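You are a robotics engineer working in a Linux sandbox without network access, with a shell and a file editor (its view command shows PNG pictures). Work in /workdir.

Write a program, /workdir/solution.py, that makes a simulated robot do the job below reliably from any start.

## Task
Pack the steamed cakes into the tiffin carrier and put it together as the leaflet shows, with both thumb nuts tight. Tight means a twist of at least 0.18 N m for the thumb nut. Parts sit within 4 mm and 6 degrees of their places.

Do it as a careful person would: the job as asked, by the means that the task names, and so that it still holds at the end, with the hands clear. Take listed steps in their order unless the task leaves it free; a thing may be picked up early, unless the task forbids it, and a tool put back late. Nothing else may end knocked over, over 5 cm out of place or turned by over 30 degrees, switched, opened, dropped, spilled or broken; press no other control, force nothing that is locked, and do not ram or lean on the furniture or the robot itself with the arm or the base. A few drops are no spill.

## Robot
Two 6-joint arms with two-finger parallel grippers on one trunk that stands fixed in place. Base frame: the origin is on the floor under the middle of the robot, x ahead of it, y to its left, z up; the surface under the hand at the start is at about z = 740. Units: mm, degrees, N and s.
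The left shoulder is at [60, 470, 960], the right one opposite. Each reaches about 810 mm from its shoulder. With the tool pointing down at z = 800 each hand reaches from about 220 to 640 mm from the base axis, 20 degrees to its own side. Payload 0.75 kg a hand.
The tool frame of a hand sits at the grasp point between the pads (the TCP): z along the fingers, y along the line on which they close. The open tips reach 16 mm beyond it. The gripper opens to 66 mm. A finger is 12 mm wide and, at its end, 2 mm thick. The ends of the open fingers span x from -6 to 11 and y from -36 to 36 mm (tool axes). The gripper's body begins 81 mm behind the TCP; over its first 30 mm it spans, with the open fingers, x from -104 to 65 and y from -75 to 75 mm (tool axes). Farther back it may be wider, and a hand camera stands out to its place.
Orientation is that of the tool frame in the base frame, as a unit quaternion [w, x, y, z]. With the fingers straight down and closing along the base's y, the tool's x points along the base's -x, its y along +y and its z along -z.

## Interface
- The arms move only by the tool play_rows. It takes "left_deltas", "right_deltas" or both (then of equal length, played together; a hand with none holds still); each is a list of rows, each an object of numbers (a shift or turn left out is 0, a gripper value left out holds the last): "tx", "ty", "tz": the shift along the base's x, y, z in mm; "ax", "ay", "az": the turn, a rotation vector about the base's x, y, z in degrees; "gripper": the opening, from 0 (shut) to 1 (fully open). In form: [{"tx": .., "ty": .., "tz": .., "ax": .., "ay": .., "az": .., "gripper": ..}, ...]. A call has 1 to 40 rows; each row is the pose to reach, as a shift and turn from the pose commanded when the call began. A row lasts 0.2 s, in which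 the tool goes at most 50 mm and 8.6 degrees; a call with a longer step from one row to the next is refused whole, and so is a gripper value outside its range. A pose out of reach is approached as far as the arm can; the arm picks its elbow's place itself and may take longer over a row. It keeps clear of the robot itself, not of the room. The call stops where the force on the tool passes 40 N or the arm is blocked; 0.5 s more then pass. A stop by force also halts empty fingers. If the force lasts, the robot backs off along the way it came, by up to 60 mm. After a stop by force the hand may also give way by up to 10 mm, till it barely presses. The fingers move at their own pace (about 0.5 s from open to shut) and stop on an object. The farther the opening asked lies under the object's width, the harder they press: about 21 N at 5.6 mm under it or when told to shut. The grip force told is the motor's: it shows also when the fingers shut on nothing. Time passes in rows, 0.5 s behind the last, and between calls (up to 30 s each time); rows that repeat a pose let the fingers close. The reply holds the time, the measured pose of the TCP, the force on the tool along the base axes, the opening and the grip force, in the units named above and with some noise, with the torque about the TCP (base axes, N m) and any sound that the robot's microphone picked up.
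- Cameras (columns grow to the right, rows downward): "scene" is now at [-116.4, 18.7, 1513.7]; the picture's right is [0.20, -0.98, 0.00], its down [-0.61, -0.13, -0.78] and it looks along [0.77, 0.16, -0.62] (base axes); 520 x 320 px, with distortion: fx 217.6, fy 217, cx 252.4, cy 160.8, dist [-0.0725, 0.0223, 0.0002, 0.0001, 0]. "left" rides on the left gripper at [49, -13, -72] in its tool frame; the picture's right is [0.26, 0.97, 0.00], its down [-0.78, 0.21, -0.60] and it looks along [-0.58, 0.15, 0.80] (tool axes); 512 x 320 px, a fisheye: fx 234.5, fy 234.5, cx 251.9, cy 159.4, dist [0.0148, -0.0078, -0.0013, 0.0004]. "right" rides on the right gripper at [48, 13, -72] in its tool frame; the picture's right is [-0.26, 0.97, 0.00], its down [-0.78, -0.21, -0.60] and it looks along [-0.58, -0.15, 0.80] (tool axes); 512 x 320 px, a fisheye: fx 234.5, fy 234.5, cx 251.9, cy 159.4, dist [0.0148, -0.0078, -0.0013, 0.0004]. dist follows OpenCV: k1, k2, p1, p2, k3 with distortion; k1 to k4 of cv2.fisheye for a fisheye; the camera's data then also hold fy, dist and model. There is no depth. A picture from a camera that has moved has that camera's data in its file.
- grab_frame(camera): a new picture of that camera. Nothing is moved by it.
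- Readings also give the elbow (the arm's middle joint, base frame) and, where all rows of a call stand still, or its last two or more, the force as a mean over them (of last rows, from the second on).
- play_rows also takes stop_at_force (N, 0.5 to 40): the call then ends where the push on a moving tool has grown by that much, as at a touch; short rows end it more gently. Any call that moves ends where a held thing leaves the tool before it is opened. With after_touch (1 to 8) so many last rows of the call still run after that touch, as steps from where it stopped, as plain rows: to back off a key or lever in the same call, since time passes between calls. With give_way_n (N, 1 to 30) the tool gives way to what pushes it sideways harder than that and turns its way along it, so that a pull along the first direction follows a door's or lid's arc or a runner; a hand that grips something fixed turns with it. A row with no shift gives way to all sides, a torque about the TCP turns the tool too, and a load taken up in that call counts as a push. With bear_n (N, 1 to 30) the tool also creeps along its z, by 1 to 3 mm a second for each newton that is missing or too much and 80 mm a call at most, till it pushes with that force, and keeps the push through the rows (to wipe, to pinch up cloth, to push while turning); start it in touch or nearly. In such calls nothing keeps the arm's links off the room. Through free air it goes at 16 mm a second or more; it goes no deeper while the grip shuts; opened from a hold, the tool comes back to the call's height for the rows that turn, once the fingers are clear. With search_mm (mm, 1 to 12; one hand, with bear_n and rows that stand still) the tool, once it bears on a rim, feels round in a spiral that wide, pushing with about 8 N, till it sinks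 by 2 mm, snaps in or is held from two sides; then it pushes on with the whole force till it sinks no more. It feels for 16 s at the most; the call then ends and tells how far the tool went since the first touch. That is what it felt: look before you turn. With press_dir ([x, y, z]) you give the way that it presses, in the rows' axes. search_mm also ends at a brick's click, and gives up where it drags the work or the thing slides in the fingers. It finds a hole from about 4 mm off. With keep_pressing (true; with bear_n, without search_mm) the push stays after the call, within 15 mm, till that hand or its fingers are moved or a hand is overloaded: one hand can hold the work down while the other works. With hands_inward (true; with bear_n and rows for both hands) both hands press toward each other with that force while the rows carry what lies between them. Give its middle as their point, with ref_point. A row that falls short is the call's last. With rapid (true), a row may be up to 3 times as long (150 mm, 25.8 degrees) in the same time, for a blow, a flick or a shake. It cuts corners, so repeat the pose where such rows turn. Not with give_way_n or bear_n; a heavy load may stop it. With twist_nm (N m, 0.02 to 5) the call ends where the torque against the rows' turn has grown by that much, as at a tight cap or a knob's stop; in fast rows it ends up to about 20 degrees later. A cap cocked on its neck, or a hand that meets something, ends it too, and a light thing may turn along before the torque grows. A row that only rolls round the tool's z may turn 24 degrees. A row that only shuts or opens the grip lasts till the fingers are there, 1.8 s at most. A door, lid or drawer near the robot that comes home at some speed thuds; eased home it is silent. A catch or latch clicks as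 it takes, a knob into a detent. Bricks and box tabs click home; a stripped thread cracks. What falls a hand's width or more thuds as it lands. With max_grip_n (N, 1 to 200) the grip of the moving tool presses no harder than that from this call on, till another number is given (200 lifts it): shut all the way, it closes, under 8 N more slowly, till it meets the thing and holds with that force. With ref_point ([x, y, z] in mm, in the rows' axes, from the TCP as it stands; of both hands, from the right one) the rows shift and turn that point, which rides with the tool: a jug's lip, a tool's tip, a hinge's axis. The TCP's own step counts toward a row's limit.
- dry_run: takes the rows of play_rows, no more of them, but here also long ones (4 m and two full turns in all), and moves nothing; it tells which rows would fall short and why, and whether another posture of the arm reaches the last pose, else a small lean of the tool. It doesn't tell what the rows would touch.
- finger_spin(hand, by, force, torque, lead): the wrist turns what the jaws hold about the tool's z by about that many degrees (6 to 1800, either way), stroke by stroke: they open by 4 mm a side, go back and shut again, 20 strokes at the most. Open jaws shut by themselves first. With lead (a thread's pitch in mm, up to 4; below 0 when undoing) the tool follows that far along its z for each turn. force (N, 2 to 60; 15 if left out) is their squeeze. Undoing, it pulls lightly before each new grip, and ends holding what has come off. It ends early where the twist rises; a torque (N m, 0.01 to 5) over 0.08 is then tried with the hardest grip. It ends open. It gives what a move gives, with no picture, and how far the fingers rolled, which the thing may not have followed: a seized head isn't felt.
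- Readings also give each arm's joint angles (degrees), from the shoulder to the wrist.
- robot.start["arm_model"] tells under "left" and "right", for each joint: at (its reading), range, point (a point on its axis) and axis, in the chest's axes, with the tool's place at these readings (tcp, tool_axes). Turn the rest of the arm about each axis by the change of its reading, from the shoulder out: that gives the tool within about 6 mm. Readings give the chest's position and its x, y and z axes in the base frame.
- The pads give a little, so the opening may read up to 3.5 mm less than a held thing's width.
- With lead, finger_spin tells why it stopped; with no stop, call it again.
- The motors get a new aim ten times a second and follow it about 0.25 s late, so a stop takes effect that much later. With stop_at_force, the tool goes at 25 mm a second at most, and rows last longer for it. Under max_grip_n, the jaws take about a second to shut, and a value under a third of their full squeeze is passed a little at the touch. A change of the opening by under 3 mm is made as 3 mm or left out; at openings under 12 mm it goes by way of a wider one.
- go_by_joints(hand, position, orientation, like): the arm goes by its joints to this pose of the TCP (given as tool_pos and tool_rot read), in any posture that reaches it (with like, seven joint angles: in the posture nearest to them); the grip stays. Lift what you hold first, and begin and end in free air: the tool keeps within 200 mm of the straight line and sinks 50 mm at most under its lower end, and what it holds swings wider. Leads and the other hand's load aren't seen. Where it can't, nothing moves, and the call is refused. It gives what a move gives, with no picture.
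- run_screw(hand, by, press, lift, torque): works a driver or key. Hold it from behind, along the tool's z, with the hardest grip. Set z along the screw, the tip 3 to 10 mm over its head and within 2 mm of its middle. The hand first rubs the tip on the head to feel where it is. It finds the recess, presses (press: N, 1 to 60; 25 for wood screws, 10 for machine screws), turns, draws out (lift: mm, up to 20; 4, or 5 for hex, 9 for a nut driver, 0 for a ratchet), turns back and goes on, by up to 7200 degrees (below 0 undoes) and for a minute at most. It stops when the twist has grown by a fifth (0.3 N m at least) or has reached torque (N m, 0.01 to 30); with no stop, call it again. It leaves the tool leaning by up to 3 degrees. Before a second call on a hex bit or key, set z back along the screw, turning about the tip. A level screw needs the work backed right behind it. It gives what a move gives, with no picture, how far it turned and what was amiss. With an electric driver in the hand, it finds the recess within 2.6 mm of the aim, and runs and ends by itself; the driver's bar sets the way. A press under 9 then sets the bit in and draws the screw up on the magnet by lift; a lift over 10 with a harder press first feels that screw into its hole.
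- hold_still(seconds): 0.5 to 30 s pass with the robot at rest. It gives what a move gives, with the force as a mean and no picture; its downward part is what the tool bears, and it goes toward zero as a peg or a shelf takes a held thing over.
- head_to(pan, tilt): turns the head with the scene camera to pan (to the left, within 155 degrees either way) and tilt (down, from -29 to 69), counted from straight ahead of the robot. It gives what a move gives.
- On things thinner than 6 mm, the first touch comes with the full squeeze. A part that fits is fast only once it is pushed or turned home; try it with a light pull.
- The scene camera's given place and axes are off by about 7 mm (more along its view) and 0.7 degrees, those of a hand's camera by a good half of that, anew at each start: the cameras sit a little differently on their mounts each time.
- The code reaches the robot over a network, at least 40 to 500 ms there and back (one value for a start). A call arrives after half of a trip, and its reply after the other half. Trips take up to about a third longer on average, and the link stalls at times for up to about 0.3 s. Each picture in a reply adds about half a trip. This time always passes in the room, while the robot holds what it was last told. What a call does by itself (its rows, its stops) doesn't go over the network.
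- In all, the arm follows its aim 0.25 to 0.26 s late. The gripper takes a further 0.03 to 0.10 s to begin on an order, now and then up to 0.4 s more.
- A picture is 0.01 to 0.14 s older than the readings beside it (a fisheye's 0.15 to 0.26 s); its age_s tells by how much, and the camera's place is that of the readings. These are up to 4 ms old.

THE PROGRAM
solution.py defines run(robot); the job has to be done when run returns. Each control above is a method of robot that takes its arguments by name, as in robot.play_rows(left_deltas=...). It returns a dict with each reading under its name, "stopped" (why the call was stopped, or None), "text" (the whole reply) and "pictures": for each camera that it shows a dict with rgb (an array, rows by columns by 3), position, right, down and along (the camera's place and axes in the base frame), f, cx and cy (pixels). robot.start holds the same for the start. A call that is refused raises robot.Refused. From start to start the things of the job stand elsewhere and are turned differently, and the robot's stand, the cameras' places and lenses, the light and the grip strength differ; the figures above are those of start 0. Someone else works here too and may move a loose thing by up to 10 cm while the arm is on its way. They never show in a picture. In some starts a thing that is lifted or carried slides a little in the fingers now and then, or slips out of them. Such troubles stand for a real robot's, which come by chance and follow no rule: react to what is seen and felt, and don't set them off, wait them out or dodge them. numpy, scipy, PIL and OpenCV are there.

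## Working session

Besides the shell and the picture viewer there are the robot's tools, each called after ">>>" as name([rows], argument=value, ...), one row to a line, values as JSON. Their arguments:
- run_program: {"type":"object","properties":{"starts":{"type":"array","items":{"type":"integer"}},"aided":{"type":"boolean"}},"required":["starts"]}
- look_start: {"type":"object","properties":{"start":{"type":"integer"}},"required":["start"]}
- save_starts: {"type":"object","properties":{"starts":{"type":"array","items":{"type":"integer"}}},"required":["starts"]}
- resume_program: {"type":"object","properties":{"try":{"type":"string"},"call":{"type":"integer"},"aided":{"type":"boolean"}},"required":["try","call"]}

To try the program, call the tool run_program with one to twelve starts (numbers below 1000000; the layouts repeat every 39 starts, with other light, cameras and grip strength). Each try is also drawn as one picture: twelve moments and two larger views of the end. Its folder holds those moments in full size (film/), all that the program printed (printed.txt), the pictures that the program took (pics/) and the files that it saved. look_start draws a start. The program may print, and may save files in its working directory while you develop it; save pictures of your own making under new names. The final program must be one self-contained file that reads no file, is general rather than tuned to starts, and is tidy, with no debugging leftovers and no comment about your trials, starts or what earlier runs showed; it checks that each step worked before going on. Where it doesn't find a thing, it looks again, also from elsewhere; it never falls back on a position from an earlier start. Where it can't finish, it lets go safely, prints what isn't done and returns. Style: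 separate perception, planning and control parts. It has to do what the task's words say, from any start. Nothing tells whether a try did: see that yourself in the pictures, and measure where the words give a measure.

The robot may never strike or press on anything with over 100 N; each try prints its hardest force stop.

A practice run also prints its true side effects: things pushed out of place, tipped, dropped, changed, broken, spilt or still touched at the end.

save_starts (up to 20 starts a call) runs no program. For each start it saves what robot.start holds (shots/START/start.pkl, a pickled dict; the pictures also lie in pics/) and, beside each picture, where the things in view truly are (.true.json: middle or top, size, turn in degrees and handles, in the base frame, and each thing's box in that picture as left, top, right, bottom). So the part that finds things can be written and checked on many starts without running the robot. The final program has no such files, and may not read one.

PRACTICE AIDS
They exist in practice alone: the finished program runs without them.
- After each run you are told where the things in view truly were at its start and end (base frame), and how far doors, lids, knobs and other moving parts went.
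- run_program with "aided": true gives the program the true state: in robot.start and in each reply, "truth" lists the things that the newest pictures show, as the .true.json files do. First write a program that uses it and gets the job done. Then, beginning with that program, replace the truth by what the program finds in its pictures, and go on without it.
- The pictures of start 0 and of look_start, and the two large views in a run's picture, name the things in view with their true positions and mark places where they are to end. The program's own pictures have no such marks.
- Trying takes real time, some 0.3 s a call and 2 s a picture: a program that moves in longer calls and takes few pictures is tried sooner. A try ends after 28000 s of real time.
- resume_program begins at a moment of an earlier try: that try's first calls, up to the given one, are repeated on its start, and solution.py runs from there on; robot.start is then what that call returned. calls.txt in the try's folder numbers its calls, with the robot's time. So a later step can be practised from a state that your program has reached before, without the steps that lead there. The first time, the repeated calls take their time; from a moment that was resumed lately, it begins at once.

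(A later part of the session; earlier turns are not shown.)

```bash
cd /workdir; cat src/f_scene.py
```

```text
class Finder:
    """Finds things anywhere in one picture, among the colours that the known things do not explain."""

    TELLS = {"frame": ["wood"], "cover": ["cover"], "handle": ["knob"], "nut": ["brass", "tipped brass"],
             **{kind: ["enamel"] for kind in PANS}, **{kind: [kind] for kind in CAKES}}
    # By family: the height of what shows best, its least area, and how far off its middle may seem.
    MARKS = {"frame": (BASE_TOP, 4000, 60), "pan": (PAN_HEIGHT, 2500, 36), "cover": (PLATE, 3000, 36),
             "handle": (55, 400, 18), "cake": (31, 120, 10), "nut": (10, 100, 8)}
    FLOORS = {"pan": (PLATE, 48), "cover": (PLATE, 80), "frame": (BASE_TOP, 85)}    # height and radius

    def __init__(self, scene, view):
        self.scene, self.view, self.eye = scene, view, view.pose[:3, 3]
        self.explain()

    def explain(self):
        """Works out how far off the known things are in each pixel, and how badly they suit its colour."""
        view, size = self.view, self.view.free.shape[::-1]
        pixels = view.grid[::2, ::2]
        depth, _, material = cast(self.scene.things, self.eye, view.rays(pixels.reshape(-1, 2) + 0.5))
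        self.depth, material = (cv2.resize(np.float32(a).reshape(pixels.shape[:2]), size, interpolation=cv2.INTER_NEAREST)
                                for a in (np.minimum(depth, 2000), material))
        self.unexplained = np.full(view.free.shape, MISFIT, np.float32)
        for index in np.unique(material).astype(int):
            near = cv2.dilate(np.uint8(material == index), np.ones((3, 3), np.uint8)) > 0
            self.unexplained[near] = np.minimum(self.unexplained, view.misfit(index))[near]

    def patches(self, thing):
        """The middle pixels of the largest unexplained patches of the thing's colour."""
        misfit = np.min([self.view.misfit(MATERIAL[name]) for name in self.TELLS[thing.kind]], 0)
        mask = np.uint8((misfit < 5) & (misfit < self.unexplained - 2) & (self.depth < 600) & self.view.shows(self.view.grid))
        count, labels, _, middles = cv2.connectedComponentsWithStats(cv2.morphologyEx(mask, cv2.MORPH_OPEN, np.ones((3, 3))))
        areas = np.bincount(labels.ravel(), (self.depth.ravel() / self.view.focal[0]) ** 2, count)
        least = self.MARKS[thing.family][1]
        return [middles[k] for k in np.argsort(-areas) if k and least < areas[k] < 22 * least][:4]

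    def lead(self, thing):
        """What shows best of a thing and its riders."""
        broad = [rider for rider in self.scene.group(thing) if rider.family in ("pan", "cover")]
        return max(broad, key=lambda rider: rider.place[2], default=thing)

    def guesses(self, thing, pixel):
        """Poses in which the thing could rest behind that pixel."""
        lead = self.lead(thing)
        mark = self.MARKS[lead.family][0] + lead.place[2] - thing.place[2]
        if not thing.small:
            x, y, _ = self.view.on_plane(pixel, BOARD_Z + mark)
            return [flat_pose(x, y, self.scene.ground([x, y, 0]), yaw) for yaw in range(-180, 0, 10)]
        floors = [other.place[2] + self.FLOORS[other.family][0] for other in self.scene.things
                  if other.family in self.FLOORS and self.FLOORS[other.family][1] > norm(
                      self.view.on_plane(pixel, other.place[2] + self.FLOORS[other.family][0] + mark)[:2] - other.place[:2])]
        near_step = floors or abs(self.scene.inset(self.view.on_plane(pixel, BOARD_Z + mark))) < 24
        tilts = {"cake": (80, 20), "nut": (90, 20, 48)}[thing.family][:3 if near_step else 1]
        turns = [np.eye(3), about(1, 180)] + [about(2, a) @ about(1, t) for t in tilts for a in range(0, 360, 30)]
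        result = []
        for rotation in turns:
            at = pose((0, 0, max(floors, default=BOARD_Z)), rotation)
            for _ in range(3):
                at = shifted(at, self.view.on_plane(pixel, apply(at, mark * UP)[2]) - apply(at, mark * UP))
                points = apply(at, SKINS[thing.kind])
                at = raised(at, ((max(floors) if floors else self.scene.ground(points)) - points[:, 2]).max())
            result.append(at)
        return result

    def threaded(self, thing):
        """Poses in which a thing that was last over the rods could hang on them."""
        if not self.scene.on_rods(thing, 70):
            return []
        frame = self.scene.frame.pose
        x = np.sign(apply(inverse(frame), thing.place)[0]) * SPAN * thing.small
        caught = THREAD_END - (PAN_HEIGHT - PLATE) * (thing.family == "pan") + 10 * thing.small
        return [frame @ pose((x, 0, z)) for z in (LEVELS[thing.kind], caught)]

    def surface(self, thing):
        """Points of the thing and its riders that face the camera, their materials, and the pixels each stands for."""
        outline = self.view.project(apply(thing.pose, SKINS[thing.kind][::7]))
        low, high = outline.min(0) - 2, outline.max(0) + 2
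        step = np.sqrt(np.prod(high - low) / 600)
        rays = self.view.rays(np.stack(np.meshgrid(*map(np.arange, low, high, (step, step))), -1).reshape(-1, 2))
        depth, _, material = cast(self.scene.group(thing), self.eye, rays)
        hit = np.isfinite(depth)
        return self.eye + depth[hit, None] * rays[hit], material[hit], step ** 2

    def compare(self, points, materials):
        """For each point: whether it would show, its misfit, and by how much that is the better one."""
        pixels = self.view.project(points)
        shown = self.view.shows(pixels) & (norm(points - self.eye, axis=-1) < self.view.sample(pixels, self.depth) + 12)
        misfit = self.view.misfit_at(pixels, materials)
        return shown, misfit, shown * (self.view.sample(pixels, self.unexplained) - misfit)

    def slide(self, thing, at):
        """The best pose beside a guess, and its score."""
        thing.local = at
        points, materials, area = self.surface(thing)
        reach = self.MARKS[thing.family][2]
        steps = np.linspace(-reach, reach, 7 if reach < 20 else 13)
        shifts = np.array(list(itertools.product(steps, steps, [0])))
        scores = area * self.compare(points + shifts[:, None], materials)[2].sum(1)
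        return scores.max() * (1 if tilt_of(at) < 1 else 0.93), shifted(at, shifts[scores.argmax()])

    def proofs(self, thing):
        """The materials that have to show; pans differ only by the colour of their walls."""
        alike = thing.family == "pan" and sum(other.family == "pan" for other in self.scene.missing) > 1
        return [thing.kind] if alike else self.TELLS[self.lead(thing).kind]

    def trial(self, thing, at, hanging):
        """Fits the thing from a guess; gives the fit, undone, and a score that is 0 if it does not convince."""
        loose = thing.small and tilt_of(at) > 1
        spread = thing.spread(3, 2, 10) if loose else thing.spread(3 if thing.small else 6, yaw=5)
        self.scene.belief.put(thing, at, thing.spread(2, 4, 4, 2) if hanging else spread)
        group = self.scene.group(thing)
        fit = Fit(self.scene.belief, self.view, self.scene.things + group, group).search().refine()
        count, share = fit.support(*group)
        points, materials, area = self.surface(thing)
        shown, misfit, gain = self.compare(points, materials)
        own = shown & np.isin(materials, [MATERIAL[name] for name in self.proofs(thing)])
        least_share, least_gain = (0.68, 2.5) if thing.small else (0.55, 1.5)
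        good = count >= 14 and share > least_share and shown.mean() > (0.3 if hanging else 0.5) and area * own.sum() > 25
        good = good and np.median(misfit[own]) < 4 and gain[shown].mean() > least_gain
        good = good and apply(inverse(self.scene.board.pose), thing.place)[1] < BOARD_HALF[1] + 35
        fit.undo()
        return (area * gain.sum() * (0.93 if loose else 1) * share ** 0.5 if good else 0), fit

    def candidates(self, thing):
        """Groups of likely poses, and whether the thing hangs on the rods in them."""
        yield self.threaded(thing), True
        for pixel in self.patches(self.lead(thing)):
            slid = sorted((self.slide(thing, at) for at in self.guesses(thing, pixel)), key=lambda entry: -entry[0])
            yield [at for score, at in slid[:4 if thing.small else 2] if score > 0.75 * abs(slid[0][0])], False

    def find(self, thing):
        """Tells whether the thing, which is not among the known ones, was found."""
        last = thing.local
        for poses, hanging in self.candidates(thing):
            score, fit = max((self.trial(thing, at, hanging) for at in poses), key=lambda entry: entry[0], default=(0, None))
            if score:
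                fit.keep()
                self.scene.accept(thing)
                self.explain()
                return True
        thing.local = last
        return False


class Scene:
    """The things on the table, and the looks that keep their poses up to date."""

    KINDS = ("board", "table", "frame", "cover") + PANS + ("handle",) + 2 * CAKES + 2 * ("nut",)

    def __init__(self, rig):
        self.rig, self.belief = rig, rig.belief
        self.stock = [self.belief.add(Thing(kind), np.zeros(6)) for kind in self.KINDS]
        self.board, self.table, self.frame = self.stock[:3]
        self.table.parent = self.board
        self.gains, self.seen = {}, {}

    @property
    def things(self):
        return [thing for thing in self.stock if thing.found]

    @property
    def missing(self):
        return [thing for thing in self.stock if not thing.found and thing.parent is None]

    def group(self, thing):
        return [other for other in self.stock if other.rides_on(thing)]

    def accept(self, thing):
        for member in self.group(thing):
            member.found = True

    def forget(self, thing):
        self.belief.put(thing, thing.pose, np.zeros(6))
        for member in self.group(thing):
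            member.found = False

    def inset(self, points):
        """How far inside the board's outline the points lie."""
        return (BOARD_HALF - np.abs(apply(inverse(self.board.pose), points)[..., :2])).min(-1)

    def ground(self, points):
        return np.where(self.inset(points) > 0, BOARD_Z, TABLE_Z)

    def on_rods(self, thing, above=3):
        """Whether a part of the carrier is over its place, and at most that far above the tips of the rods."""
        x, y, z = apply(inverse(self.frame.pose), thing.place)
        over = thing.kind in LEVELS and np.hypot(abs(x) - SPAN * thing.small, y) < 12
        return over and BASE_TOP - 5 < z < ROD_TOP + above

    def find_board(self, picture):
        """Finds the dark board on the wooden table in a picture of the scene camera."""
        view = View(picture, Node(camera_pose(picture)))
        edge = np.linspace(-0.95, 0.95, 20)
        border = np.array([p for s in SIDES for t in edge for p in ((t, s), (s, t))])
        rings = [np.c_[border * BOARD_HALF + (np.abs(border) == 1) * border * off, np.zeros(len(border))]
                 for off in (14, -10, -50)]
        middles = np.array(list(itertools.product(range(340, 660, 7), range(-150, 500, 7), [BOARD_Z])))
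        best = (-np.inf, None)
        for yaw in NOMINAL_YAW + np.arange(-12, 13, 2):
            outside, inside, within = (view.sample(view.project(middles[:, None] + ring @ about(2, yaw).T), view.warmth)
                                       for ring in rings)
            scores = (np.clip(outside - inside, 0, 0.1) - np.clip(-within - 0.07, 0, 0.2)).mean(1)
            best = max(best, (scores.max(), flat_pose(*middles[scores.argmax()], yaw)), key=lambda entry: entry[0])
        if best[0] > 0.02:
            self.belief.put(self.board, best[1], self.board.spread(14, yaw=1.5))
            self.accept(self.board)
        return self.board.found

    def find_mount(self, arm, picture):
        """Places a hand's camera on its mount by the outlines of the fingers."""
        arm.hand.solids = gripper_solids(arm.gap)
        Fit(self.belief, View(picture, arm.camera), [arm.hand], [arm.hand]).search().refine().keep()

    def hand_view(self, arm, picture=None):
        picture = picture or self.rig.picture(arm.name)
        arm.linkage.read = camera_pose(picture) @ inverse(arm.told_mount)
        view = View(picture, arm.camera)
        view.hide([apply(arm.pose, solid.samples[0]) for solid in gripper_solids(arm.gap)], 4)
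        self.balance(view, arm.name)
        return view

    def balance(self, view, name):
        """Scales the colours so that the work board is of its usual grey."""
        pixels = view.grid[4::8, 4::8].reshape(-1, 2)
        pixels = pixels[view.shows(pixels)]
        material = cast(self.things, view.pose[:3, 3], view.rays(pixels))[2]
        colours = view.sample(pixels[material == MATERIAL["board"]], view.raw)
        colours = colours[np.ptp(colours, axis=1) < 0.3 * colours.max(1)]
        if len(colours) > 60:
            self.gains[name] = 80 / np.maximum(np.median(colours, 0), 20)
        view.image = view.raw * np.float32(self.gains.get(name, 0.8))

    def look(self, arm, *focus, picture=None):
        """Corrects the belief by a picture of that hand; tells whether the things in focus showed."""
        return self.correct(self.hand_view(arm, picture), focus)

    def correct(self, view, focus):
        for thing in self.things[2:]:
            if thing.parent is None:
                self.belief.loosen(thing, thing.spread(0.25, yaw=0.15))
            elif thing.parent is self.frame and not thing.small:
                home = flat_pose(0, 0, LEVELS[thing.kind], 180 * round(yaw_of(thing.local) / 180))
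                self.belief.relax(thing, home, thing.spread(1, 0.6, 1, 0.6), 0.85)
        self.register(view, [thing for thing in self.things if thing is not self.table
                             and not any(map(thing.rides_on, focus))])
        for thing in focus:
            self.track(view, thing, focus)
        for thing in self.things[2:]:
            if thing.parent is None and self.in_sight(thing) and not self.shows(thing) and (thing in focus or self.belied(thing)):
                self.find_again(view, thing)
        if self.missing:
            finder = Finder(self, view)
            for thing in self.missing:
                finder.find(thing)
        return all(map(self.shows, focus))

    def inspect(self, arm, thing):
        """A close look that also questions which way up a small thing lies; tells whether the thing showed."""
        view = self.hand_view(arm)
        shown = self.correct(view, [thing])
        if thing.small and self.seen[thing][0] < np.inf and (tilt_of(thing.pose) > 1 or self.inset(thing.place) < 15):
            self.find_again(view, thing)
        if thing.parent is None and thing.family == "nut" and abs(thing.pose[2, 2]) > 0.99:
            over = pose(apply(thing.pose, NUT_HEIGHT * UP), about(1, 180 * (thing.pose[2, 2] > 0)))
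            self.question(view, thing, [over], "hole")
        if thing.parent is None and thing.family in ("pan", "cover") and self.evidence(view, thing, "steel")[0] < 0.55:
            self.question(view, thing, thing.pose @ pose(rotation=about(2, np.arange(15, 180, 15))), "steel")
        return shown or self.shows(thing)

    def evidence(self, view, thing, material, at=None):
        """Fits the thing from its pose or another; gives the share of a material's edges that are found, and the fit."""
        before = self.belief.saved()
        if at is not None:
            self.belief.put(thing, at, thing.spread(3, yaw=6))
        fit = Fit(self.belief, view, self.things, [thing]).search().refine()
        self.belief.restore(before)
        found = fit.good[(fit.edges["material"] == MATERIAL[material]).any(1)]
        return found.sum() / max(len(found), 15), fit

    def question(self, view, thing, rivals, material):
        """Takes on a rival pose if it suits the edges of a telling material better.

        The lugs tell how a round part is turned, and the hole which way up a nut stands.
        """
        share, fit = max((self.evidence(view, thing, material, at) for at in rivals), key=lambda entry: entry[0])
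        if share > self.evidence(view, thing, material)[0] + 0.2 and fit.support(thing)[1] > 0.6:
            fit.keep()
            self.seen[thing] = fit.support(thing)

    def register(self, view, firm):
        """Fits the camera to the things that are where they were."""
        self.seen = {}
        for _ in range(3):
            if not firm:
                return
            fit = Fit(self.belief, view, self.things, firm).search().refine()
            self.seen.update({thing: fit.support(thing) for thing in firm})
            good = [thing for thing in firm if self.seen[thing][1] >= 0.4]
            if all(thing in good or self.seen[thing][0] < 6 for thing in firm):
                fit.keep()
                return
            fit.undo()
            firm = good

    def track(self, view, thing, focus):
        """Fits one thing, with those that ride on it, near where it is thought to be."""
        group = [member for member in self.group(thing) if member is thing or member not in focus]
        easily_mistaken = thing.parent is not None and (thing.family == "cake" or thing.small and thing.parent is self.frame)
        for wider in (0,) if easily_mistaken else (0, 1):
            before = self.belief.saved()
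            self.belief.loosen(thing, wider * (thing.spread(5, 5, 8, 8) if thing.parent else thing.spread(8, yaw=6)))
            fit = Fit(self.belief, view, self.things, group).search().refine()
            self.seen[thing] = fit.support(*group)
            if self.shows(thing):
                fit.keep()
                return
            self.belief.restore(before)
            if not self.in_sight(thing):
                return

    def find_again(self, view, thing):
        """Looks all over the picture for a thing that is not where it was; it is left there if that fails."""
        before = self.belief.saved()
        self.forget(thing)
        if Finder(self, view).find(thing):
            self.seen[thing] = (np.inf, 1)
        else:
            self.belief.restore(before)
            self.accept(thing)

    def shows(self, thing):
        """Whether the last picture bore the thing out; a cake's outline is vague in the fingers and in a pan."""
        count, share = self.seen.get(thing, (0, 0))
        vague = thing.family == "cake" and thing.parent is not None
        return count >= 12 and share > (0.33 if vague else 0.4 if count > 150 and thing is self.frame else 0.5)

    def in_sight(self, thing):
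        """Whether enough of the thing lay in the last picture to tell it from others."""
        return self.seen.get(thing, (0, 0))[0] > (80 if thing is self.frame else 20)

    def belied(self, thing):
        """Whether the last picture should have shown the thing well, and did not."""
        count, share = self.seen.get(thing, (0, 0))
        return self.in_sight(thing) and count > 30 and share < 0.3
```

```bash
cd /workdir; cat src/h_control.py src/c_shapes.py; cat dev/full.py dev/debug.py dev/mk.sh
```

```text
# ======================================================================================
# Control
# ======================================================================================

class Trouble(Exception):
    """A step did not work out, and may be tried again."""


class Hopeless(Exception):
    """A step cannot be done: a thing is not to be found, or time is up."""


def row(step):
    return dict(zip(("tx", "ty", "tz", "ax", "ay", "az"), map(float, step)))


class Arm:
    """One arm: its estimated true pose, and moves that make up for the sag and friction of its joints."""

    SOFTNESS = np.array([0.0, 0.174, 0.16, 0.96, 0.96, 0.0])    # how far each joint sags for the lever of the arm's weight
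    FRICTION = np.array([0.25, 0.0, 0.12, 0.13, 0.15, 0.22])    # how far it trails its aim
    DRAG = np.array([0.0, 0.58, 0.42, 0.0, 0.0, 0.0])           # how much more, as a share of its sag
    DRIFT = np.array([0.8, 0.8, 0.8, 0.15, 0.15, 0.15])         # what the joints' errors do not explain
    FULL_GAP = 66.0

    def __init__(self, rig, name):
        self.rig, self.name, belief, start = rig, name, rig.belief, rig.robot.start
        self.chain = Chain(np.add(start["chest position"], start["arm_model"][name]["point"][1]))
        usual = pose(self.chain.shoulder * [1, 0.4, 0] + [350, 0, 850], DOWN)
        errors = np.linalg.solve(self.chain.jacobian(self.chain.joints(usual)), np.diag([4, 4, 3, 3, 3, 3]))
        self.linkage = belief.add(Linkage(self.chain), errors)
        self.hand = belief.add(Node(np.eye(4), self.linkage), self.DRIFT)
        self.gap, self.held = self.FULL_GAP, None
        self.update(start)
        self.aim = self.linkage.joints      # where the joints would rest without friction
        self.told_mount = inverse(self.linkage.read) @ camera_pose(start["pictures"][name])
        self.camera = belief.add(Node(self.told_mount, self.hand), [3, 3, 3.5, 0.2, 0.2, 0.2])

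    @property
    def pose(self):
        return self.hand.pose

    def update(self, reply):
        joints = np.delete(reply[self.name + "_joint angles"], 2)
        w, *xyz = reply[self.name + "_tool_rot"]
        if self.linkage.joints is not None:
            share = np.exp(-norm((joints - self.linkage.joints) / [40, 40, 60, 80, 80, 200]))
            self.rig.belief.relax(self.hand, np.eye(4), self.DRIFT, share)
        self.linkage.joints = joints
        self.linkage.read = pose(reply[self.name + "_tool_pos"], Rotation.from_quat([*xyz, w]).as_matrix())
        self.gap = reply[self.name + "_finger_gap"]

    def joints_for(self, poses):
        """The joint readings at which the tool truly has these poses."""
        return self.chain.joints(np.asarray(poses) @ inverse(self.hand.local)) - self.linkage.local

    def sag(self, joints):
        """How far the arm's weight bends each joint."""
        _, elbow, wrist, tcp = self.chain.links(joints[..., None, :] + np.vstack([np.zeros(6), 0.1 * np.eye(6)]))
        height = (0.27 * elbow + 0.67 * wrist + 0.06 * tcp)[..., 2]
        return self.SOFTNESS * (height[..., :1] - height[..., 1:]) / 0.1

    def command(self, joints):
        """The pose to be commanded for the joints to rest at these readings."""
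        return self.chain.tool(joints - self.sag(joints))

    def play(self, rows, **options):
        """Plays rows; tells why they were not played to their end, if so."""
        reply = self.rig.call("play_rows", **{self.name + "_deltas": rows}, **options)
        stopped = reply["stopped"] or ("out of reach" if "hand out of reach" in reply["text"] else None)
        if stopped:
            self.aim = self.linkage.joints
        return stopped

    def subdivided(self, aims):
        """The aims with more put in between, so that no step is too long for a row."""
        shifts, turns = step_sizes(self.command(aims))
        parts = (np.maximum(shifts / 48, turns / 8.3) + 1).astype(int)
        if parts.max() == 1:
            return aims
        return self.subdivided(np.vstack([aims[0]] + [np.linspace(a, b, count + 1)[1:]
                                                      for a, b, count in zip(aims, aims[1:], parts)]))

    def follow(self, poses, gap=None, free=True):
        """Goes through the poses, one a row, pushing each joint a little ahead the way it moves.

        After a move through free air, the next one makes up for a part of what this one fell short.
        """
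        joints = np.unwrap(np.vstack([self.linkage.joints, self.joints_for(poses)]), period=360, axis=0)
        friction = self.FRICTION + self.DRAG * np.abs(self.sag(joints))
        push = np.tile(self.aim - joints[0], (len(joints), 1))
        for k in range(1, len(joints)):
            push[k] = np.clip(push[k - 1] + 8 * (joints[k] - joints[k - 1]), -friction[k], friction[k])
        aims = self.subdivided(np.vstack([joints + push, joints[-1] + push[-1], joints[-1]]))
        commands = self.command(aims)
        origin, rows = commands[0], []
        for index in range(1, len(aims)):
            step = step_between(origin, commands[index])
            rows.append(row(step) if gap is None else {**row(step), "gripper": gap / self.FULL_GAP})
            if len(rows) == 40 or norm(step[3:]) > 160 or index == len(aims) - 1:
                stopped = self.play(rows)
                if stopped:
                    raise Trouble(f"the {self.name} arm was stopped: {stopped}")
                self.aim, origin, rows = aims[index], commands[index], []
        self.aim = self.aim + 0.4 * free * (self.linkage.joints - self.aim)

    def move(self, target, pace=1.0, free=True):
        """Goes straight to a nearby pose."""
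        self.follow(glide(self.pose, target, pace), free=free)

    def stir(self, target, radius):
        """Creeps to a nearby pose in small level circles, so that a hole that meets a rod's end slips over it."""
        step = step_between(self.pose, target)
        rows = np.arange(1, 4 * norm(step[:3]) + 2)
        radii = radius * np.minimum(np.minimum(rows, rows[-1] - rows) / 6, 1)
        line = np.array([moved(self.pose, share * step) for share in rows / rows[-1]])
        self.follow(shifted(line, radii[:, None] * heading(60 * rows)), free=False)

    def miss(self, target):
        """How far the tool is from a pose, in mm, with the height counting less and a degree as 1.5 mm."""
        return norm(step_between(self.pose, target) * [1, 1, 0.3, 0.7, 0.7, 1.5])

    def settle(self, target, within, tries=2):
        """Goes to a nearby pose, and corrects what is amiss until it is that near."""
        for _ in range(tries):
            if self.miss(target) > within:
                self.move(target, 0.4)

    def roll(self, angle, step=23, **options):
        """Turns the last joint alone, clockwise for a tool that points down; tells why it stopped early, if it did."""
        count = int(abs(angle) // step) + 1
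        turns = np.outer(np.arange(1, count + 1) * angle / count, self.command(self.aim)[:3, 2])
        self.aim = self.aim + angle * self.chain.sign * np.eye(6)[5]
        return self.play([row(np.r_[0, 0, 0, vector]) for vector in turns], **options)

    def grip(self, gap, force=200):
        self.play([{"gripper": gap / self.FULL_GAP}] * 2, max_grip_n=force)


class Rig:
    """The robot, with the belief about its arms kept up to date."""

    def __init__(self, robot):
        self.robot, self.belief, self.time = robot, Belief(), 0.0
        self.left, self.right = self.arms = Arm(self, "left"), Arm(self, "right")
        self.troubles = Trouble, robot.Refused

    def other(self, arm):
        return self.right if arm is self.left else self.left

    def call(self, control, **arguments):
        reply = getattr(self.robot, control)(**arguments)
        self.time = reply["time_s"]
        for arm in self.arms:
            arm.update(reply)
        return reply

    def picture(self, name):
        return self.robot.grab_frame(camera=name)["pictures"][name]


# Red, green and blue beside a work board of grey 80, and how much the brightness varies.
COLOURS = {
    "unknown": (150, 150, 150, 0.5), "robot": (35, 35, 35, 0.3),
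    "board": (80, 80, 80, 0.1), "board side": (35, 35, 35, 0.4), "table": (156, 129, 99, 0.1),
    "wood": (143, 101, 68, 0.15), "wood side": (56, 38, 26, 0.2),
    "knob": (134, 96, 67, 0.1), "knob side": (100, 69, 44, 0.15),
    "steel": (169, 169, 167, 0.2), "steel side": (30, 30, 30, 0.6), "hole": (50, 50, 48, 0.5),
    "rod": (80, 68, 58, 0.4), "thread": (171, 173, 169, 0.15),
    "rim": (100, 110, 125, 0.25), "rim side": (28, 33, 50, 0.4), "enamel": (150, 146, 131, 0.15),
    "cover": (192, 193, 189, 0.15), "cover side": (125, 120, 105, 0.2),
    "ring": (175, 148, 80, 0.2), "ring side": (76, 65, 38, 0.2),
    "brass": (165, 131, 48, 0.25), "brass side": (48, 35, 9, 0.25), "tipped brass": (120, 90, 24, 0.5),
    "cup": (106, 102, 93, 0.15), "tipped cup": (170, 166, 156, 0.25),
    "green pan": (28, 68, 45, 0.15), "yellow pan": (112, 92, 34, 0.15), "pink pan": (116, 72, 77, 0.15),
    "green cake": (122, 168, 87, 0.1), "brown cake": (94, 66, 51, 0.1), "pink cake": (183, 135, 151, 0.1)}
MATERIAL = {name: index for index, name in enumerate(COLOURS)}

TABLE_Z, BOARD_Z, BOARD_HALF = 740.0, 749.0, np.array([420.0, 160.0])
NOMINAL_YAW = -90.0                             # the board's x runs to the robot's right, its y away from it
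SPAN = 76.0                                     # from the carrier's middle to each rod and lug hole
BASE_TOP, ROD_TOP, PLATE = 16.0, 187.0, 4.0     # PLATE: thickness of lugs, cover, feet and pan floors
PAN_HEIGHT, PAN_WALL, SEAT = 50.0, 61.4, 27.0   # radius of the wall's middle; offset of the ring seats
THREAD_END, NUT_HEIGHT, CAKE_HEIGHT = 171.0, 15.0, 38.0
SIDES = (-1, 1)
PANS = ("green pan", "yellow pan", "pink pan")          # from the bottom up, as on the leaflet
CAKES = ("green cake", "brown cake", "pink cake")       # two in each of those pans
LEVELS = dict(zip(PANS + ("cover", "handle", "nut"), BASE_TOP + np.cumsum([0] + 3 * [PAN_HEIGHT] + 2 * [PLATE])))


def lugs(inner, top):
    plates = [box((s * inner, s * 87), (-11, 11), (top - PLATE, top - 0.1), "steel side", "steel") for s in SIDES]
    return plates + [Round([(4.2, top, "hole"), (0, top, None)], s * SPAN) for s in SIDES]


def pan_solids(colour):
    body = Round([(0, 0, colour), (61.6, 0, colour), (63.3, 47.4, "rim side"), (63.3, PAN_HEIGHT, "rim"),
                  (59.5, PAN_HEIGHT, "enamel"), (59.5, PLATE, "enamel"), (0, PLATE, None)])
    ring = [(23.6, PLATE, "ring side"), (23.6, 11, "ring"), (20, 11, "ring side"), (20, PLATE, None)]
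    return [body] + [Round(ring, s * SEAT) for s in SIDES] + lugs(62.6, PAN_HEIGHT)


def handle_solids():
    section = [(s * y, z) for s in SIDES for y, z in ((6.6, 44), (8.9, 46.3), (8.9, 55.7), (6.6, 58))]
    legs = [box((s * 35.5, s * 37.5), (-7.8, 7.8), (3, 46), "unknown") for s in SIDES]
    return [Block([(s * 38, y, z) for s in SIDES for y, z in section], "knob")] + lugs(35.2, PLATE) + legs


def cake_solids(colour, cup="cup"):
    return [Round([(0, 0, "cup"), (17.4, 0, cup), (20.9, 22.7, colour), (21.7, 25.2, colour),
                   (20.3, 32.6, colour), (16.7, 36.6, colour), (0, CAKE_HEIGHT, None)])]


def nut_solids(face, side):
    return [Round([(0, 0, "hole"), (3, 0, face), (6.7, 0, side), (6.7, 4, face), (12.8, 4, side),
                   (12.8, NUT_HEIGHT, face), (3, NUT_HEIGHT, "hole"), (0, NUT_HEIGHT, None)])]


def gripper_solids(gap):
    """The two fingers, three pieces each, in the tool frame."""
    blade = [(8.4, -0.3, 16), (-1.6, -0.3, 16), (8.4, 0.5, 16), (-1.6, 0.5, 16), (-8.4, 9.3, -11.3),
             (19.9, 16.8, -32.8), (-6.7, 0.9, 1), (23.1, 20.5, -49.4), (23.1, 5.1, -49.4),
             (-25.1, 18.5, -57.2), (-25.1, 5.7, -57.2)]
    knuckle = [(17.9 + 10.1 * x, y, -51 + 10.1 * z) for x, z, _ in heading(np.arange(0, 360, 30)) for y in (6.9, 22.5)]
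    root = list(itertools.product((-18.6, 21.2), (6.8, 22), (-85, -60.7)))
    return [Block((np.array(piece) + [0, gap / 2, 0]) * [1, s, 1], "robot")
            for s in SIDES for piece in (blade, knuckle, root)]


SOLIDS = {
    "board": [box((-420, 420), (-160, 160), (-9, 0), "board side", "board")],
    "table": [box((-640, 640), (-205, 330), (-40, -9), "table")],
    "frame": [box((-94.3, 94.3), (-66.8, 66.8), (0, BASE_TOP - 0.6), "wood side", "wood")] + [
        Round([(2.8, BASE_TOP, "rod"), (2.8, THREAD_END, "thread"), (2.7, 186, "thread"), (2, ROD_TOP, "thread"),
               (0, ROD_TOP, None)], s * SPAN) for s in SIDES],
    "cover": [Round([(0, 0, "cover"), (63.5, 0, "cover side"), (63.5, PLATE, "cover"), (10.3, PLATE, "knob side"),
                     (10.3, 22, "knob"), (0, 22, None)])] + lugs(62.6, PLATE),
    "handle": handle_solids(),
    "nut": nut_solids("brass", "brass side"),
    **{kind: pan_solids(kind) for kind in PANS},
    **{kind: cake_solids(kind) for kind in CAKES}}

# Tipped over, the small things catch the light on other faces.
TIPPED_SOLIDS = {"nut": nut_solids("tipped brass", "tipped brass"),
                 **{kind: cake_solids(kind, "tipped cup") for kind in CAKES}}
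SKINS = {kind: skin_of(solids, 3) for kind, solids in SOLIDS.items() if kind not in ("board", "table")}
Job.TIME_LIMIT=2200
_run=run
RESUME=globals().get('RESUME')
def snapshot(job):
    b=job.rig.belief; ix=lambda n:None if n is None else b.nodes.index(n)
    return dict(saved=b.saved(),parents=[ix(n.parent) for n in b.nodes],found=[(t.found,t.failures,t.rests,t.askew) for t in job.scene.stock],fitted=[ix(t) for t in job.fitted],gains=job.scene.gains,
      arms=[(a.aim,ix(a.held),a.told_mount,a.linkage.joints,a.linkage.read,a.gap,a.chain.shoulder) for a in job.rig.arms])
def restore(job,d):
    b=job.rig.belief; nd=lambda i:None if i is None else b.nodes[i]
    b.restore(d['saved']); job.fitted=[nd(i) for i in d['fitted']]; job.scene.gains=d['gains']
    for n,p in zip(b.nodes,d['parents']): n.parent=nd(p)
    for t,f in zip(job.scene.stock,d['found']): t.found,t.failures,t.rests,t.askew=(*f,[],False)[:4]
    for a,x in zip(job.rig.arms,d['arms']): a.aim,h,a.told_mount,a.linkage.joints,a.linkage.read,a.gap,_=x; a.held=nd(h)
def run(robot):
    global LOGF
    import traceback,builtins,base64,zlib
    LOGF=open('log.txt','w'); R=Tap(robot); t0=time.time(); ck=None
    if RESUME:
        ck=pickle.loads(zlib.decompress(base64.b64decode(RESUME))); R.n=ck['n']; R.t=R.start['time_s']
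        R.start={**ck['start'],**{k:v for k,v in R.start.items() if k!='pictures'}}
    def both(*a): log('PRINT',*a); builtins.print(*a)
    globals()['print']=lambda *a,**k: builtins.print(*a,**k) if k else both(*a)
    st=Job.steps
    def mark(job,i):
        s={k:v for k,v in R.start.items() if k not in('truth','text')}; s['pictures']={c:{y:w for y,w in p.items() if y!='rgb'} for c,p in s['pictures'].items()}
        pickle.dump(dict(n=R.n,step=i,start=s,state=snapshot(job)),open(f'ck{R.n}.pkl','wb'))
    def steps(self):
        globals()['MARK2']=lambda job:mark(job,99)
        if ck: restore(self,ck['state'])
        if ck and 'experiment' in globals(): yield 'experiment',lambda:experiment(self,R); return
        for i,(w,f) in enumerate(st(self)):
            if not ck or i>=ck['step']: yield w,(lambda i=i,w=w,f=f:(log(f'== {w} [{R.n}] t={R.t:.0f}'),globals().update(MARK=lambda:mark(self,i)),mark(self,i),f()))
    Job.steps=steps
    for cls,name in((Hands,'fit'),(Nutting,'__enter__')): wrapm(cls,name,before=lambda self,*a,name=name,**k:(log(f'  -- {name} [{R.n}]'),globals().get('MARK',int)()))
    try: _run(R)
    except Exception: print(traceback.format_exc()[-900:])
    finally: R.save(); print(f'robot {R.t:.0f}s real {time.time()-t0:.0f}s cpu {time.process_time():.0f}s calls {R.n}',*HIST)


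# ---------------- dev only ----------------
import pickle, time
np.set_printoptions(linewidth=220,suppress=True,precision=1)
KIND=lambda n:n.replace('tiffin ','').replace('steamed ','').replace('carrying ','').replace('thumb ','').replace('black work ','')
DRAW=True; LOUD=False; LOGF=None
def log(*a):
    if LOGF: print(*a,file=LOGF,flush=True)
    elif LOUD: print(*a)
class Tap:
    """records calls"""
    def __init__(s,robot): s._r=robot; s.start=robot.start; s.Refused=robot.Refused; s.log=[]; s.reply={}; s.n=0; s.truth=robot.start.get('truth'); s.t=0
    def __getattr__(s,k):
        if k.startswith('__'): raise AttributeError(k)
        f=getattr(s._r,k)
        def g(**a):
            r=f(**a); s.n+=1; s.truth=r.get('truth') or s.truth; s.t=r.get('time_s',s.t)
            s.log.append((k,a,{x:({c:{y:w for y,w in p.items() if y!='rgb'} for c,p in v.items()} if x=='pictures' else v) for x,v in r.items()}))
            if k!='grab_frame': s.reply=r
            if k=='grab_frame': s.log[-1][2]['jpg']=cv2.imencode('.png',r['pictures'][a['camera']]['rgb'])[1]
            if r.get('stopped'): log(f'  [{s.n}] stopped:',r['stopped'])
            for l in r.get('text','').split('\n'):
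                if l.startswith('heard'): log(f'  [{s.n}] SOUND',l)
            return r
        return g
    def save(s): pickle.dump(dict(start=s.start,log=s.log),open('log.pkl','wb'))
def overlay(view,things,scale=2):
    im=cv2.resize(np.clip(view.raw,0,255).astype(np.uint8)[...,::-1],None,fx=scale,fy=scale,interpolation=cv2.INTER_CUBIC)
    e=visible_edges(view,things,[t for t in things if t.kind!='table']); off,cl=match_edges(view,e,2)
    for p,o,c in zip(e['pixels'],off,cl):
        cv2.circle(im,tuple(np.rint(((p+.5)*scale-.5)*4).astype(int)),int(scale*1.6),(0,255,0) if c>.25 and abs(o)<1.3 else (0,0,255),-1,cv2.LINE_AA,2)
    return im
def show(p): return f'{p[:3,3]} yaw {yaw_of(p):.1f} tilt {tilt_of(p):.1f}'
def middle(t): return apply(t.pose,[0,0,(SKINS[t.kind][:,2].max())/2]) if t.kind in SKINS else t.place
def versus(t,truth):
    c=[x for x in truth or [] if KIND(x['name'])==t.kind]
    if not c: return ''
    x=min(c,key=lambda x:norm(middle(t)-x['centre']))
    return f"true{np.round(middle(t)-x['centre']).astype(int)} tilt {tilt_of(t.pose):.0f}/{x.get('tilt',0)}"+('' if t.small else f" dyaw {wrap(yaw_of(t.pose)-x['yaw'],180):.0f}")
_hv=Scene.hand_view
def hand_view(self,*a): self.last=_hv(self,*a); return self.last
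Scene.hand_view=hand_view
_look=Scene.correct
def look(self,view,focus):
    t0=time.process_time(); had=self.things; r=_look(self,view,focus); R=self.rig.robot; n=R.n
    if DRAW: cv2.imwrite(f'o{n:04d}.jpg',overlay(self.last,self.things),[1,85])
    bad=[(t.kind,int(c),round(float(s),2)) for t,(c,s) in self.seen.items() if 12<c<1e9 and s<.45 and t not in focus]
    log(f'  [{n}] t={R.t:.0f} look {time.process_time()-t0:.1f}s',*[f'{t.kind} {self.seen[t][0]:.0f} {self.seen[t][1]:.2f} {versus(t,R.truth)};' for t in focus if t in self.seen],'BAD '+str(bad) if bad else '')
    for t in self.things:
        if t not in had or self.seen.get(t,(0,))[0]>1e9: log('     FOUND',t.kind,show(t.pose),versus(t,R.truth))
    return r
Scene.correct=look
HIST=[]
SHORT=lambda t:''.join(w[0] for w in t.kind.split()) if ' ' in t.kind else t.kind[:3]
def wrapm(cls,name,after=None,before=None):
    f=getattr(cls,name)
    def g(self,*a,**k):
        if before: before(self,*a,**k)
        t0=time.process_time(); r=f(self,*a,**k)
        if after: after(self,r,time.process_time()-t0,*a,**k)
        return r
    setattr(cls,name,g)
def _tr(self,r,dt,thing,seat=None,keep_out=None):
    if r is None: log('  PLAN none',thing.kind); return
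    at=steady_pose(thing)@r.grasp; to=r.goal@(r.grasp if r.arm.held or not thing.small else Hands.unspun(r.grasp))
    log(f'  PLAN {thing.kind} {show(thing.pose)} {r.arm.name} {"held" if r.arm.held else "pick"} -> {"seat" if r.seat else "park"} {show(r.goal)} cost {r.cost:.1f} lean {180-tilt_of(at):.0f}>{180-tilt_of(to):.0f} ({dt:.1f}s)')
    if r.arm.held and (not r.seat or r.cost>8): HIST.append(f'{SHORT(thing)}{"" if r.seat else "/"+r.arm.name[0]}:{r.cost:.0f}')
wrapm(Planner,'transfer',_tr)
def _si(self,r,dt,fixed):
    d=step_between(self.scene.frame.pose,r[0]); reach=norm(apply(r[0],[(s*SPAN,0,0) for s in SIDES])[:,:2]-self.fitter.chain.shoulder[:2],axis=1)
    log(f'  SITE {show(r[0])} move {d[[0,1,5]]} reach {reach} blockers {[t.kind for t in r[1]]} ({dt:.1f}s)')
    if not r[1]: HIST.append(f'haul({d[0]:.0f},{d[1]:.0f},{d[5]:.0f})' if d.any() and norm(d)>1 else f'reach{reach.max():.0f}')
wrapm(Planner,'site',_si)
wrapm(Hands,'thread',lambda self,r,dt,arm,*a: log('   THREADED'))
def _ns(self,r,dt,angle,step,twist):
    if r[1] or r[2] or step<10: log(f'   STROKE {r[0]:.0f} stop {r[1]} aside {r[2]} twist {twist:.2f} q6 {self.arm.linkage.joints[5]}',[(x['centre'][2],x['yaw']) for x in self.hands.rig.robot.truth or [] if 'nut' in x['name'] and x['centre'][2]>900])
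wrapm(Nutting,'stroke',_ns)
wrapm(Nutting,'watch',lambda self,r,dt,*a: log(f'     nut {self.nut.local[:3,3]-self.seat.local[:3,3]} in tool {apply(inverse(self.arm.pose),self.nut.place+9.5*UP)} frame {show(self.scene.frame.pose)}'))
wrapm(Arm,'settle',lambda self,r,dt,target,*a,**k: log('   settled',step_between(target,self.pose)))

def _sr(self,r,dt,thing,seat): log(f'   SITS {thing.kind} off {thing.local[:3,3]-seat.local[:3,3]} tilt {tilt_of(thing.local):.1f}',versus(thing,self.rig.robot.truth))
wrapm(Job,'check_seat',_sr)
def _tk(self,r,dt,arm,thing,grasp,opening): log(f'   TAKE {thing.kind} {r} gap {arm.gap}')
wrapm(Hands,'take',_tk)
def _ch(self,r,dt,arm,*o):
    t=arm.held; log(f'     in hand {t.local[:3,3]} axis {t.local[:3,2]*57.3} gap {arm.gap}'+(f' rel {show(inverse(self.scene.frame.pose)@t.pose)} F {self.rig.robot.reply.get(arm.name+"_ft_force")}' if o else ''))
wrapm(Hands,'check_hold',_ch)
#!/bin/bash
cd /workdir; cat src/*.py "$@" > solution.py
```

```bash
cd /workdir; cat src/a_geom.py src/b_solids.py
```

```text
"""Packs six steamed cakes into a tiffin carrier and assembles it as its leaflet shows.

Units are mm, degrees, N and s; a pose is a 4 x 4 matrix in the robot's base frame.
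The parts, in order: geometry, shapes, perception, planning, control, the job.
"""
import contextlib
import functools
import itertools
from collections import namedtuple

import cv2
import numpy as np
from scipy.spatial import ConvexHull, cKDTree
from scipy.spatial.transform import Rotation

# ======================================================================================
# Geometry
# ======================================================================================

UP = np.array([0.0, 0.0, 1.0])
norm = np.linalg.norm


def unit(v):
    v = np.asarray(v, float)
    return v / np.maximum(norm(v, axis=-1, keepdims=True), 1e-12)


def turn(vector):
    """Rotation matrix of a rotation vector."""
    return Rotation.from_rotvec(np.radians(vector)).as_matrix()


def turn_of(matrix):
    """Rotation vector of a rotation matrix or pose."""
    return np.degrees(Rotation.from_matrix(matrix[:3, :3]).as_rotvec())


def about(axis, angle):
    """Rotation matrices about the x, y or z axis (0, 1 or 2), for one angle or an array of them."""
    c, s = np.cos(np.radians(angle)), np.sin(np.radians(angle))
    i, j = (axis + 1) % 3, (axis + 2) % 3
    result = np.zeros(np.shape(angle) + (3, 3))
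    result[..., axis, axis] = 1
    result[..., i, i], result[..., i, j], result[..., j, i], result[..., j, j] = c, -s, s, c
    return result


def pose(position=(0, 0, 0), rotation=np.eye(3)):
    """A pose, or an array of poses from arrays of positions or rotations."""
    result = np.zeros(np.broadcast_shapes(np.shape(position)[:-1], rotation.shape[:-2]) + (4, 4))
    result[..., :3, :3], result[..., :3, 3], result[..., 3, 3] = rotation[..., :3, :3], position, 1
    return result


def flat_pose(x, y, z, yaw=0.0):
    return pose((x, y, z), about(2, yaw))


def inverse(p):
    return pose(-p[:3, :3].T @ p[:3, 3], p[:3, :3].T)


def apply(p, points):
    """Moves points by a pose, or a list of points by each of an array of poses."""
    return np.asarray(points) @ np.swapaxes(p[..., :3, :3], -1, -2) + (p[:3, 3] if p.ndim == 2 else p[..., None, :3, 3])


def shifted(p, shift):
    return pose(p[..., :3, 3] + shift, p)


def raised(p, height):
    return shifted(p, np.multiply.outer(height, UP))


def moved(p, step):
    """The pose shifted by step[:3] and turned about its own origin by step[3:]."""
    return pose(p[:3, 3] + step[:3], turn(step[3:]) @ p[:3, :3])


def step_between(a, b):
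    """The step that moves pose a to pose b."""
    return np.r_[b[:3, 3] - a[:3, 3], turn_of(b[:3, :3] @ a[:3, :3].T)]


def yaw_of(p):
    return np.degrees(np.arctan2(p[..., 1, 0], p[..., 0, 0]))


def tilt_of(p):
    return np.degrees(np.arccos(np.clip(p[..., 2, 2], -1, 1)))


def wrap(angle, period=360.0):
    return (angle + period / 2) % period - period / 2


def heading(angle):
    return about(2, angle)[..., 0]


def bearing(vector):
    return np.degrees(np.arctan2(vector[1], vector[0]))


def swing(a, b):
    """The smallest rotation that takes direction a to direction b."""
    axis = np.cross(a, b)
    return turn(unit(axis) * np.degrees(np.arctan2(norm(axis), np.dot(a, b))))


def carry_matrix(lever):
    """Maps a small step of a body at one point to its step at a point that far off."""
    result = np.eye(6)
    result[:3, 3:] = np.radians(np.cross(lever, np.eye(3)))
    return result


def root_of(covariance):
    """Columns whose outer products sum to the covariance."""
    values, vectors = np.linalg.eigh(covariance)
    return (vectors * np.sqrt(np.abs(values)))[:, values > 1e-8]


class Chain:
    """Kinematics of one arm. Its joints: waist, shoulder, elbow, forearm roll, wrist and tool roll."""

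    UPPER_ARM, FOREARM, HAND = np.array([59.55, 0.0, 300.0]), 300.0, 199.8
    LOW = np.array([-120, -60, 31, -120, 14, -168])
    HIGH = np.array([120, 66, 153, 120, 122, 168])

    def __init__(self, shoulder):
        self.shoulder = np.asarray(shoulder, float)
        self.sign = -np.sign(self.shoulder[1]) * np.array([1, 0, 0, 1, 0, 1]) + [0, 1, 1, 0, 1, 0]

    def links(self, joints):
        """The rotation after each joint, and the places of the elbow, the wrist and the TCP."""
        angles = np.moveaxis(self.sign * joints, -1, 0)
        turns = list(itertools.accumulate(map(about, (2, 1, 1, 2, 1, 2), angles), np.matmul))
        elbow = self.shoulder + turns[1] @ self.UPPER_ARM
        wrist = elbow + self.FOREARM * turns[2][..., 2]
        return turns, elbow, wrist, wrist + self.HAND * turns[5][..., 2]

    def tool(self, joints):
        turns, _, _, tcp = self.links(joints)
        return pose(tcp, turns[5])

    def jacobian(self, joints):
        turns, elbow, wrist, tcp = self.links(joints)
        axes = self.sign[:, None] * [t[:, k] for t, k in zip(turns, (2, 1, 1, 2, 1, 2))]
        levers = tcp - [self.shoulder, self.shoulder, elbow, wrist, wrist, wrist]
        return np.hstack([np.radians(np.cross(axes, levers)), axes]).T

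    def joints(self, tool):
        """Joint angles for one pose or an array of poses; the arm is straight for one out of reach."""
        x, y, z = np.moveaxis(tool[..., :3, 3] - self.HAND * tool[..., :3, 2] - self.shoulder, -1, 0)
        upper, kink = norm(self.UPPER_ARM), np.arctan2(self.UPPER_ARM[0], self.UPPER_ARM[2])
        bend = np.arccos(np.clip((x * x + y * y + z * z - upper ** 2 - self.FOREARM ** 2)
                                 / (2 * upper * self.FOREARM), -1, 1))
        lift = np.arctan2(np.hypot(x, y), z) - np.arctan2(self.FOREARM * np.sin(bend),
                                                          upper + self.FOREARM * np.cos(bend))
        waist, shoulder, elbow = np.degrees([np.arctan2(y, x), lift - kink, bend + kink])
        rest = about(1, -shoulder - elbow) @ about(2, -waist) @ tool[..., :3, :3]
        wrist = np.degrees([np.arctan2(rest[..., 1, 2], rest[..., 0, 2]), np.arccos(np.clip(rest[..., 2, 2], -1, 1)),
                            np.arctan2(rest[..., 2, 1], -rest[..., 2, 0])])
        return np.stack([waist, shoulder, elbow, *wrist], -1) * self.sign

    def slack(self, joints):
        """How far each joint is from the nearer end of its working range."""
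        return np.minimum(joints - self.LOW, self.HIGH - joints)


# ======================================================================================
# Shapes: the solids that the things and the fingers are made of
# ======================================================================================

SAMPLE_MM = 1.5


def line_samples(a, b):
    count = max(3, int(norm(b - a) / SAMPLE_MM + 0.37))
    along = (np.arange(count)[:, None] + 0.5) / count
    return a + along * (b - a), np.tile((b - a) / count, (count, 1))


class Block:
    """A convex solid given by its corners; its top may be of another material than its sides."""

    def __init__(self, corners, material, top=None):
        self.corners = np.array(corners, float)
        self.hull = ConvexHull(self.corners)
        self.planes = np.unique(self.hull.equations.round(6), axis=0)
        self.materials = np.where(self.planes[:, 2] > 0.9, MATERIAL[top or material], MATERIAL[material])
        self.centre = self.corners.mean(0)
        self.reach = norm(self.corners - self.centre, axis=1).max()
        on = np.abs(self.corners @ self.planes[:, :3].T + self.planes[:, 3]) < 1e-2
        pairs = itertools.combinations(range(len(self.corners)), 2)
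        lines = [line_samples(*self.corners[[i, j]]) for i, j in pairs if (on[i] & on[j]).sum() >= 2]
        self.samples = tuple(np.vstack(part) for part in zip(*lines))

    def edges(self, eye):
        """Points on the edges that may show from the eye, and the steps between them."""
        return self.samples

    def cast(self, eye, rays):
        """Distance to the first hit of each ray (inf for none) and the material there."""
        height = self.planes[:, :3] @ eye + self.planes[:, 3]
        slope = rays @ self.planes[:, :3].T
        cross = -height / np.where(slope == 0, 1e-12, slope)
        entries = np.where(slope < 0, cross, -np.inf)
        enter, leave = entries.max(1), np.where(slope >= 0, cross, np.inf).min(1)
        return np.where((enter < leave) & (enter > 0), enter, np.inf), self.materials[entries.argmax(1)]

    def skin(self, spacing):
        """Points all over the surface."""
        parts = []
        for a, b, c in self.corners[self.hull.simplices]:
            count = int(max(norm(b - a), norm(c - a), norm(c - b)) / spacing) + 1
            shares = np.array([(i, j) for i in range(count + 1) for j in range(count + 1 - i)]) / count
            parts.append(a + shares @ [b - a, c - a])
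        return np.vstack(parts)


def box(xs, ys, zs, material, top=None):
    return Block(list(itertools.product(xs, ys, zs)), material, top)


class Round:
    """A solid of revolution about an upright axis at (x, 0).

    Each profile entry is (radius, z, material of the surface up to the next entry).
    """

    def __init__(self, profile, x=0.0):
        self.axis = np.array([x, 0.0, 0.0])
        self.r, self.z = np.array([entry[:2] for entry in profile], float).T
        self.materials = np.array([MATERIAL[entry[2]] for entry in profile[:-1]])
        self.centre = self.axis + UP * (self.z.min() + self.z.max()) / 2
        self.reach = np.hypot(self.r.max(), np.ptp(self.z) / 2)
        circles = [self.circle(r, z) for r, z in zip(self.r, self.z) if r > 0]
        self.samples = tuple(np.vstack(part) for part in zip(*circles))

    def circle(self, radius, z):
        count = max(16, int(2 * np.pi * radius / SAMPLE_MM + 0.37))
        angle = np.arange(count) * 2 * np.pi / count
        out = np.c_[np.cos(angle), np.sin(angle), np.zeros(count)]
        return self.axis + radius * out + z * UP, np.cross(UP, out) * 2 * np.pi * radius / count

    def edges(self, eye):
        """The circles of the profile and the outlines of the slanted surfaces."""
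        eye = eye - self.axis
        parts = [self.samples]
        for r0, r1, z0, z1 in zip(self.r, self.r[1:], self.z, self.z[1:]):
            if z1 - z0 < 1:
                continue
            cosine = (r0 + (r1 - r0) / (z1 - z0) * (eye[2] - z0)) / max(norm(eye[:2]), 1e-6)
            for side in (-1, 1) if abs(cosine) < 1 else ():
                out = heading(bearing(eye) + side * np.degrees(np.arccos(cosine)))
                parts.append(line_samples(self.axis + r0 * out + z0 * UP, self.axis + r1 * out + z1 * UP))
        return tuple(np.vstack(part) for part in zip(*parts))

    def cast(self, eye, rays):
        eye = eye - self.axis
        r0, z0, dr, dz = self.r[:-1], self.z[:-1], np.diff(self.r), np.diff(self.z)
        across, rise = rays[:, :2] @ eye[:2], rays[:, 2:]
        spread, offset = (rays[:, :2] ** 2).sum(1)[:, None], eye[:2] @ eye[:2]
        with np.errstate(all="ignore"):
            slope = dr / dz
            radius = r0 + slope * (eye[2] - z0)
            a, b = spread - (slope * rise) ** 2, across[:, None] - radius * slope * rise
            root = np.sqrt(b * b - a * (offset - radius ** 2))
            hits = np.stack([(-b - root) / a, (-b + root) / a])
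            along = (eye[2] + hits * rise - z0) / dz
            level = (z0 - eye[2]) / rise
            level_along = (np.sqrt(offset + 2 * level * across[:, None] + level ** 2 * spread) - r0) / dr
            hits, along = np.where(dz == 0, level, hits), np.where(dz == 0, level_along, along)
            hits = np.where((along >= 0) & (along <= 1) & (hits > 0), hits, np.inf).min(0)
        return hits.min(1), self.materials[hits.argmin(1)]

    def skin(self, spacing):
        parts = []
        for a, b in zip(zip(self.r, self.z), zip(self.r[1:], self.z[1:])):
            levels = np.linspace(a, b, int(np.hypot(b[0] - a[0], b[1] - a[1]) / spacing) + 2)
            parts += [self.circle(radius, z)[0] for radius, z in levels]
        return np.vstack(parts)


def skin_of(solids, spacing):
    """Points on the surface of some solids, about that far apart."""
    points = np.vstack([solid.skin(spacing) for solid in solids])
    return points[np.unique(np.rint(points / spacing), axis=0, return_index=True)[1]]
```

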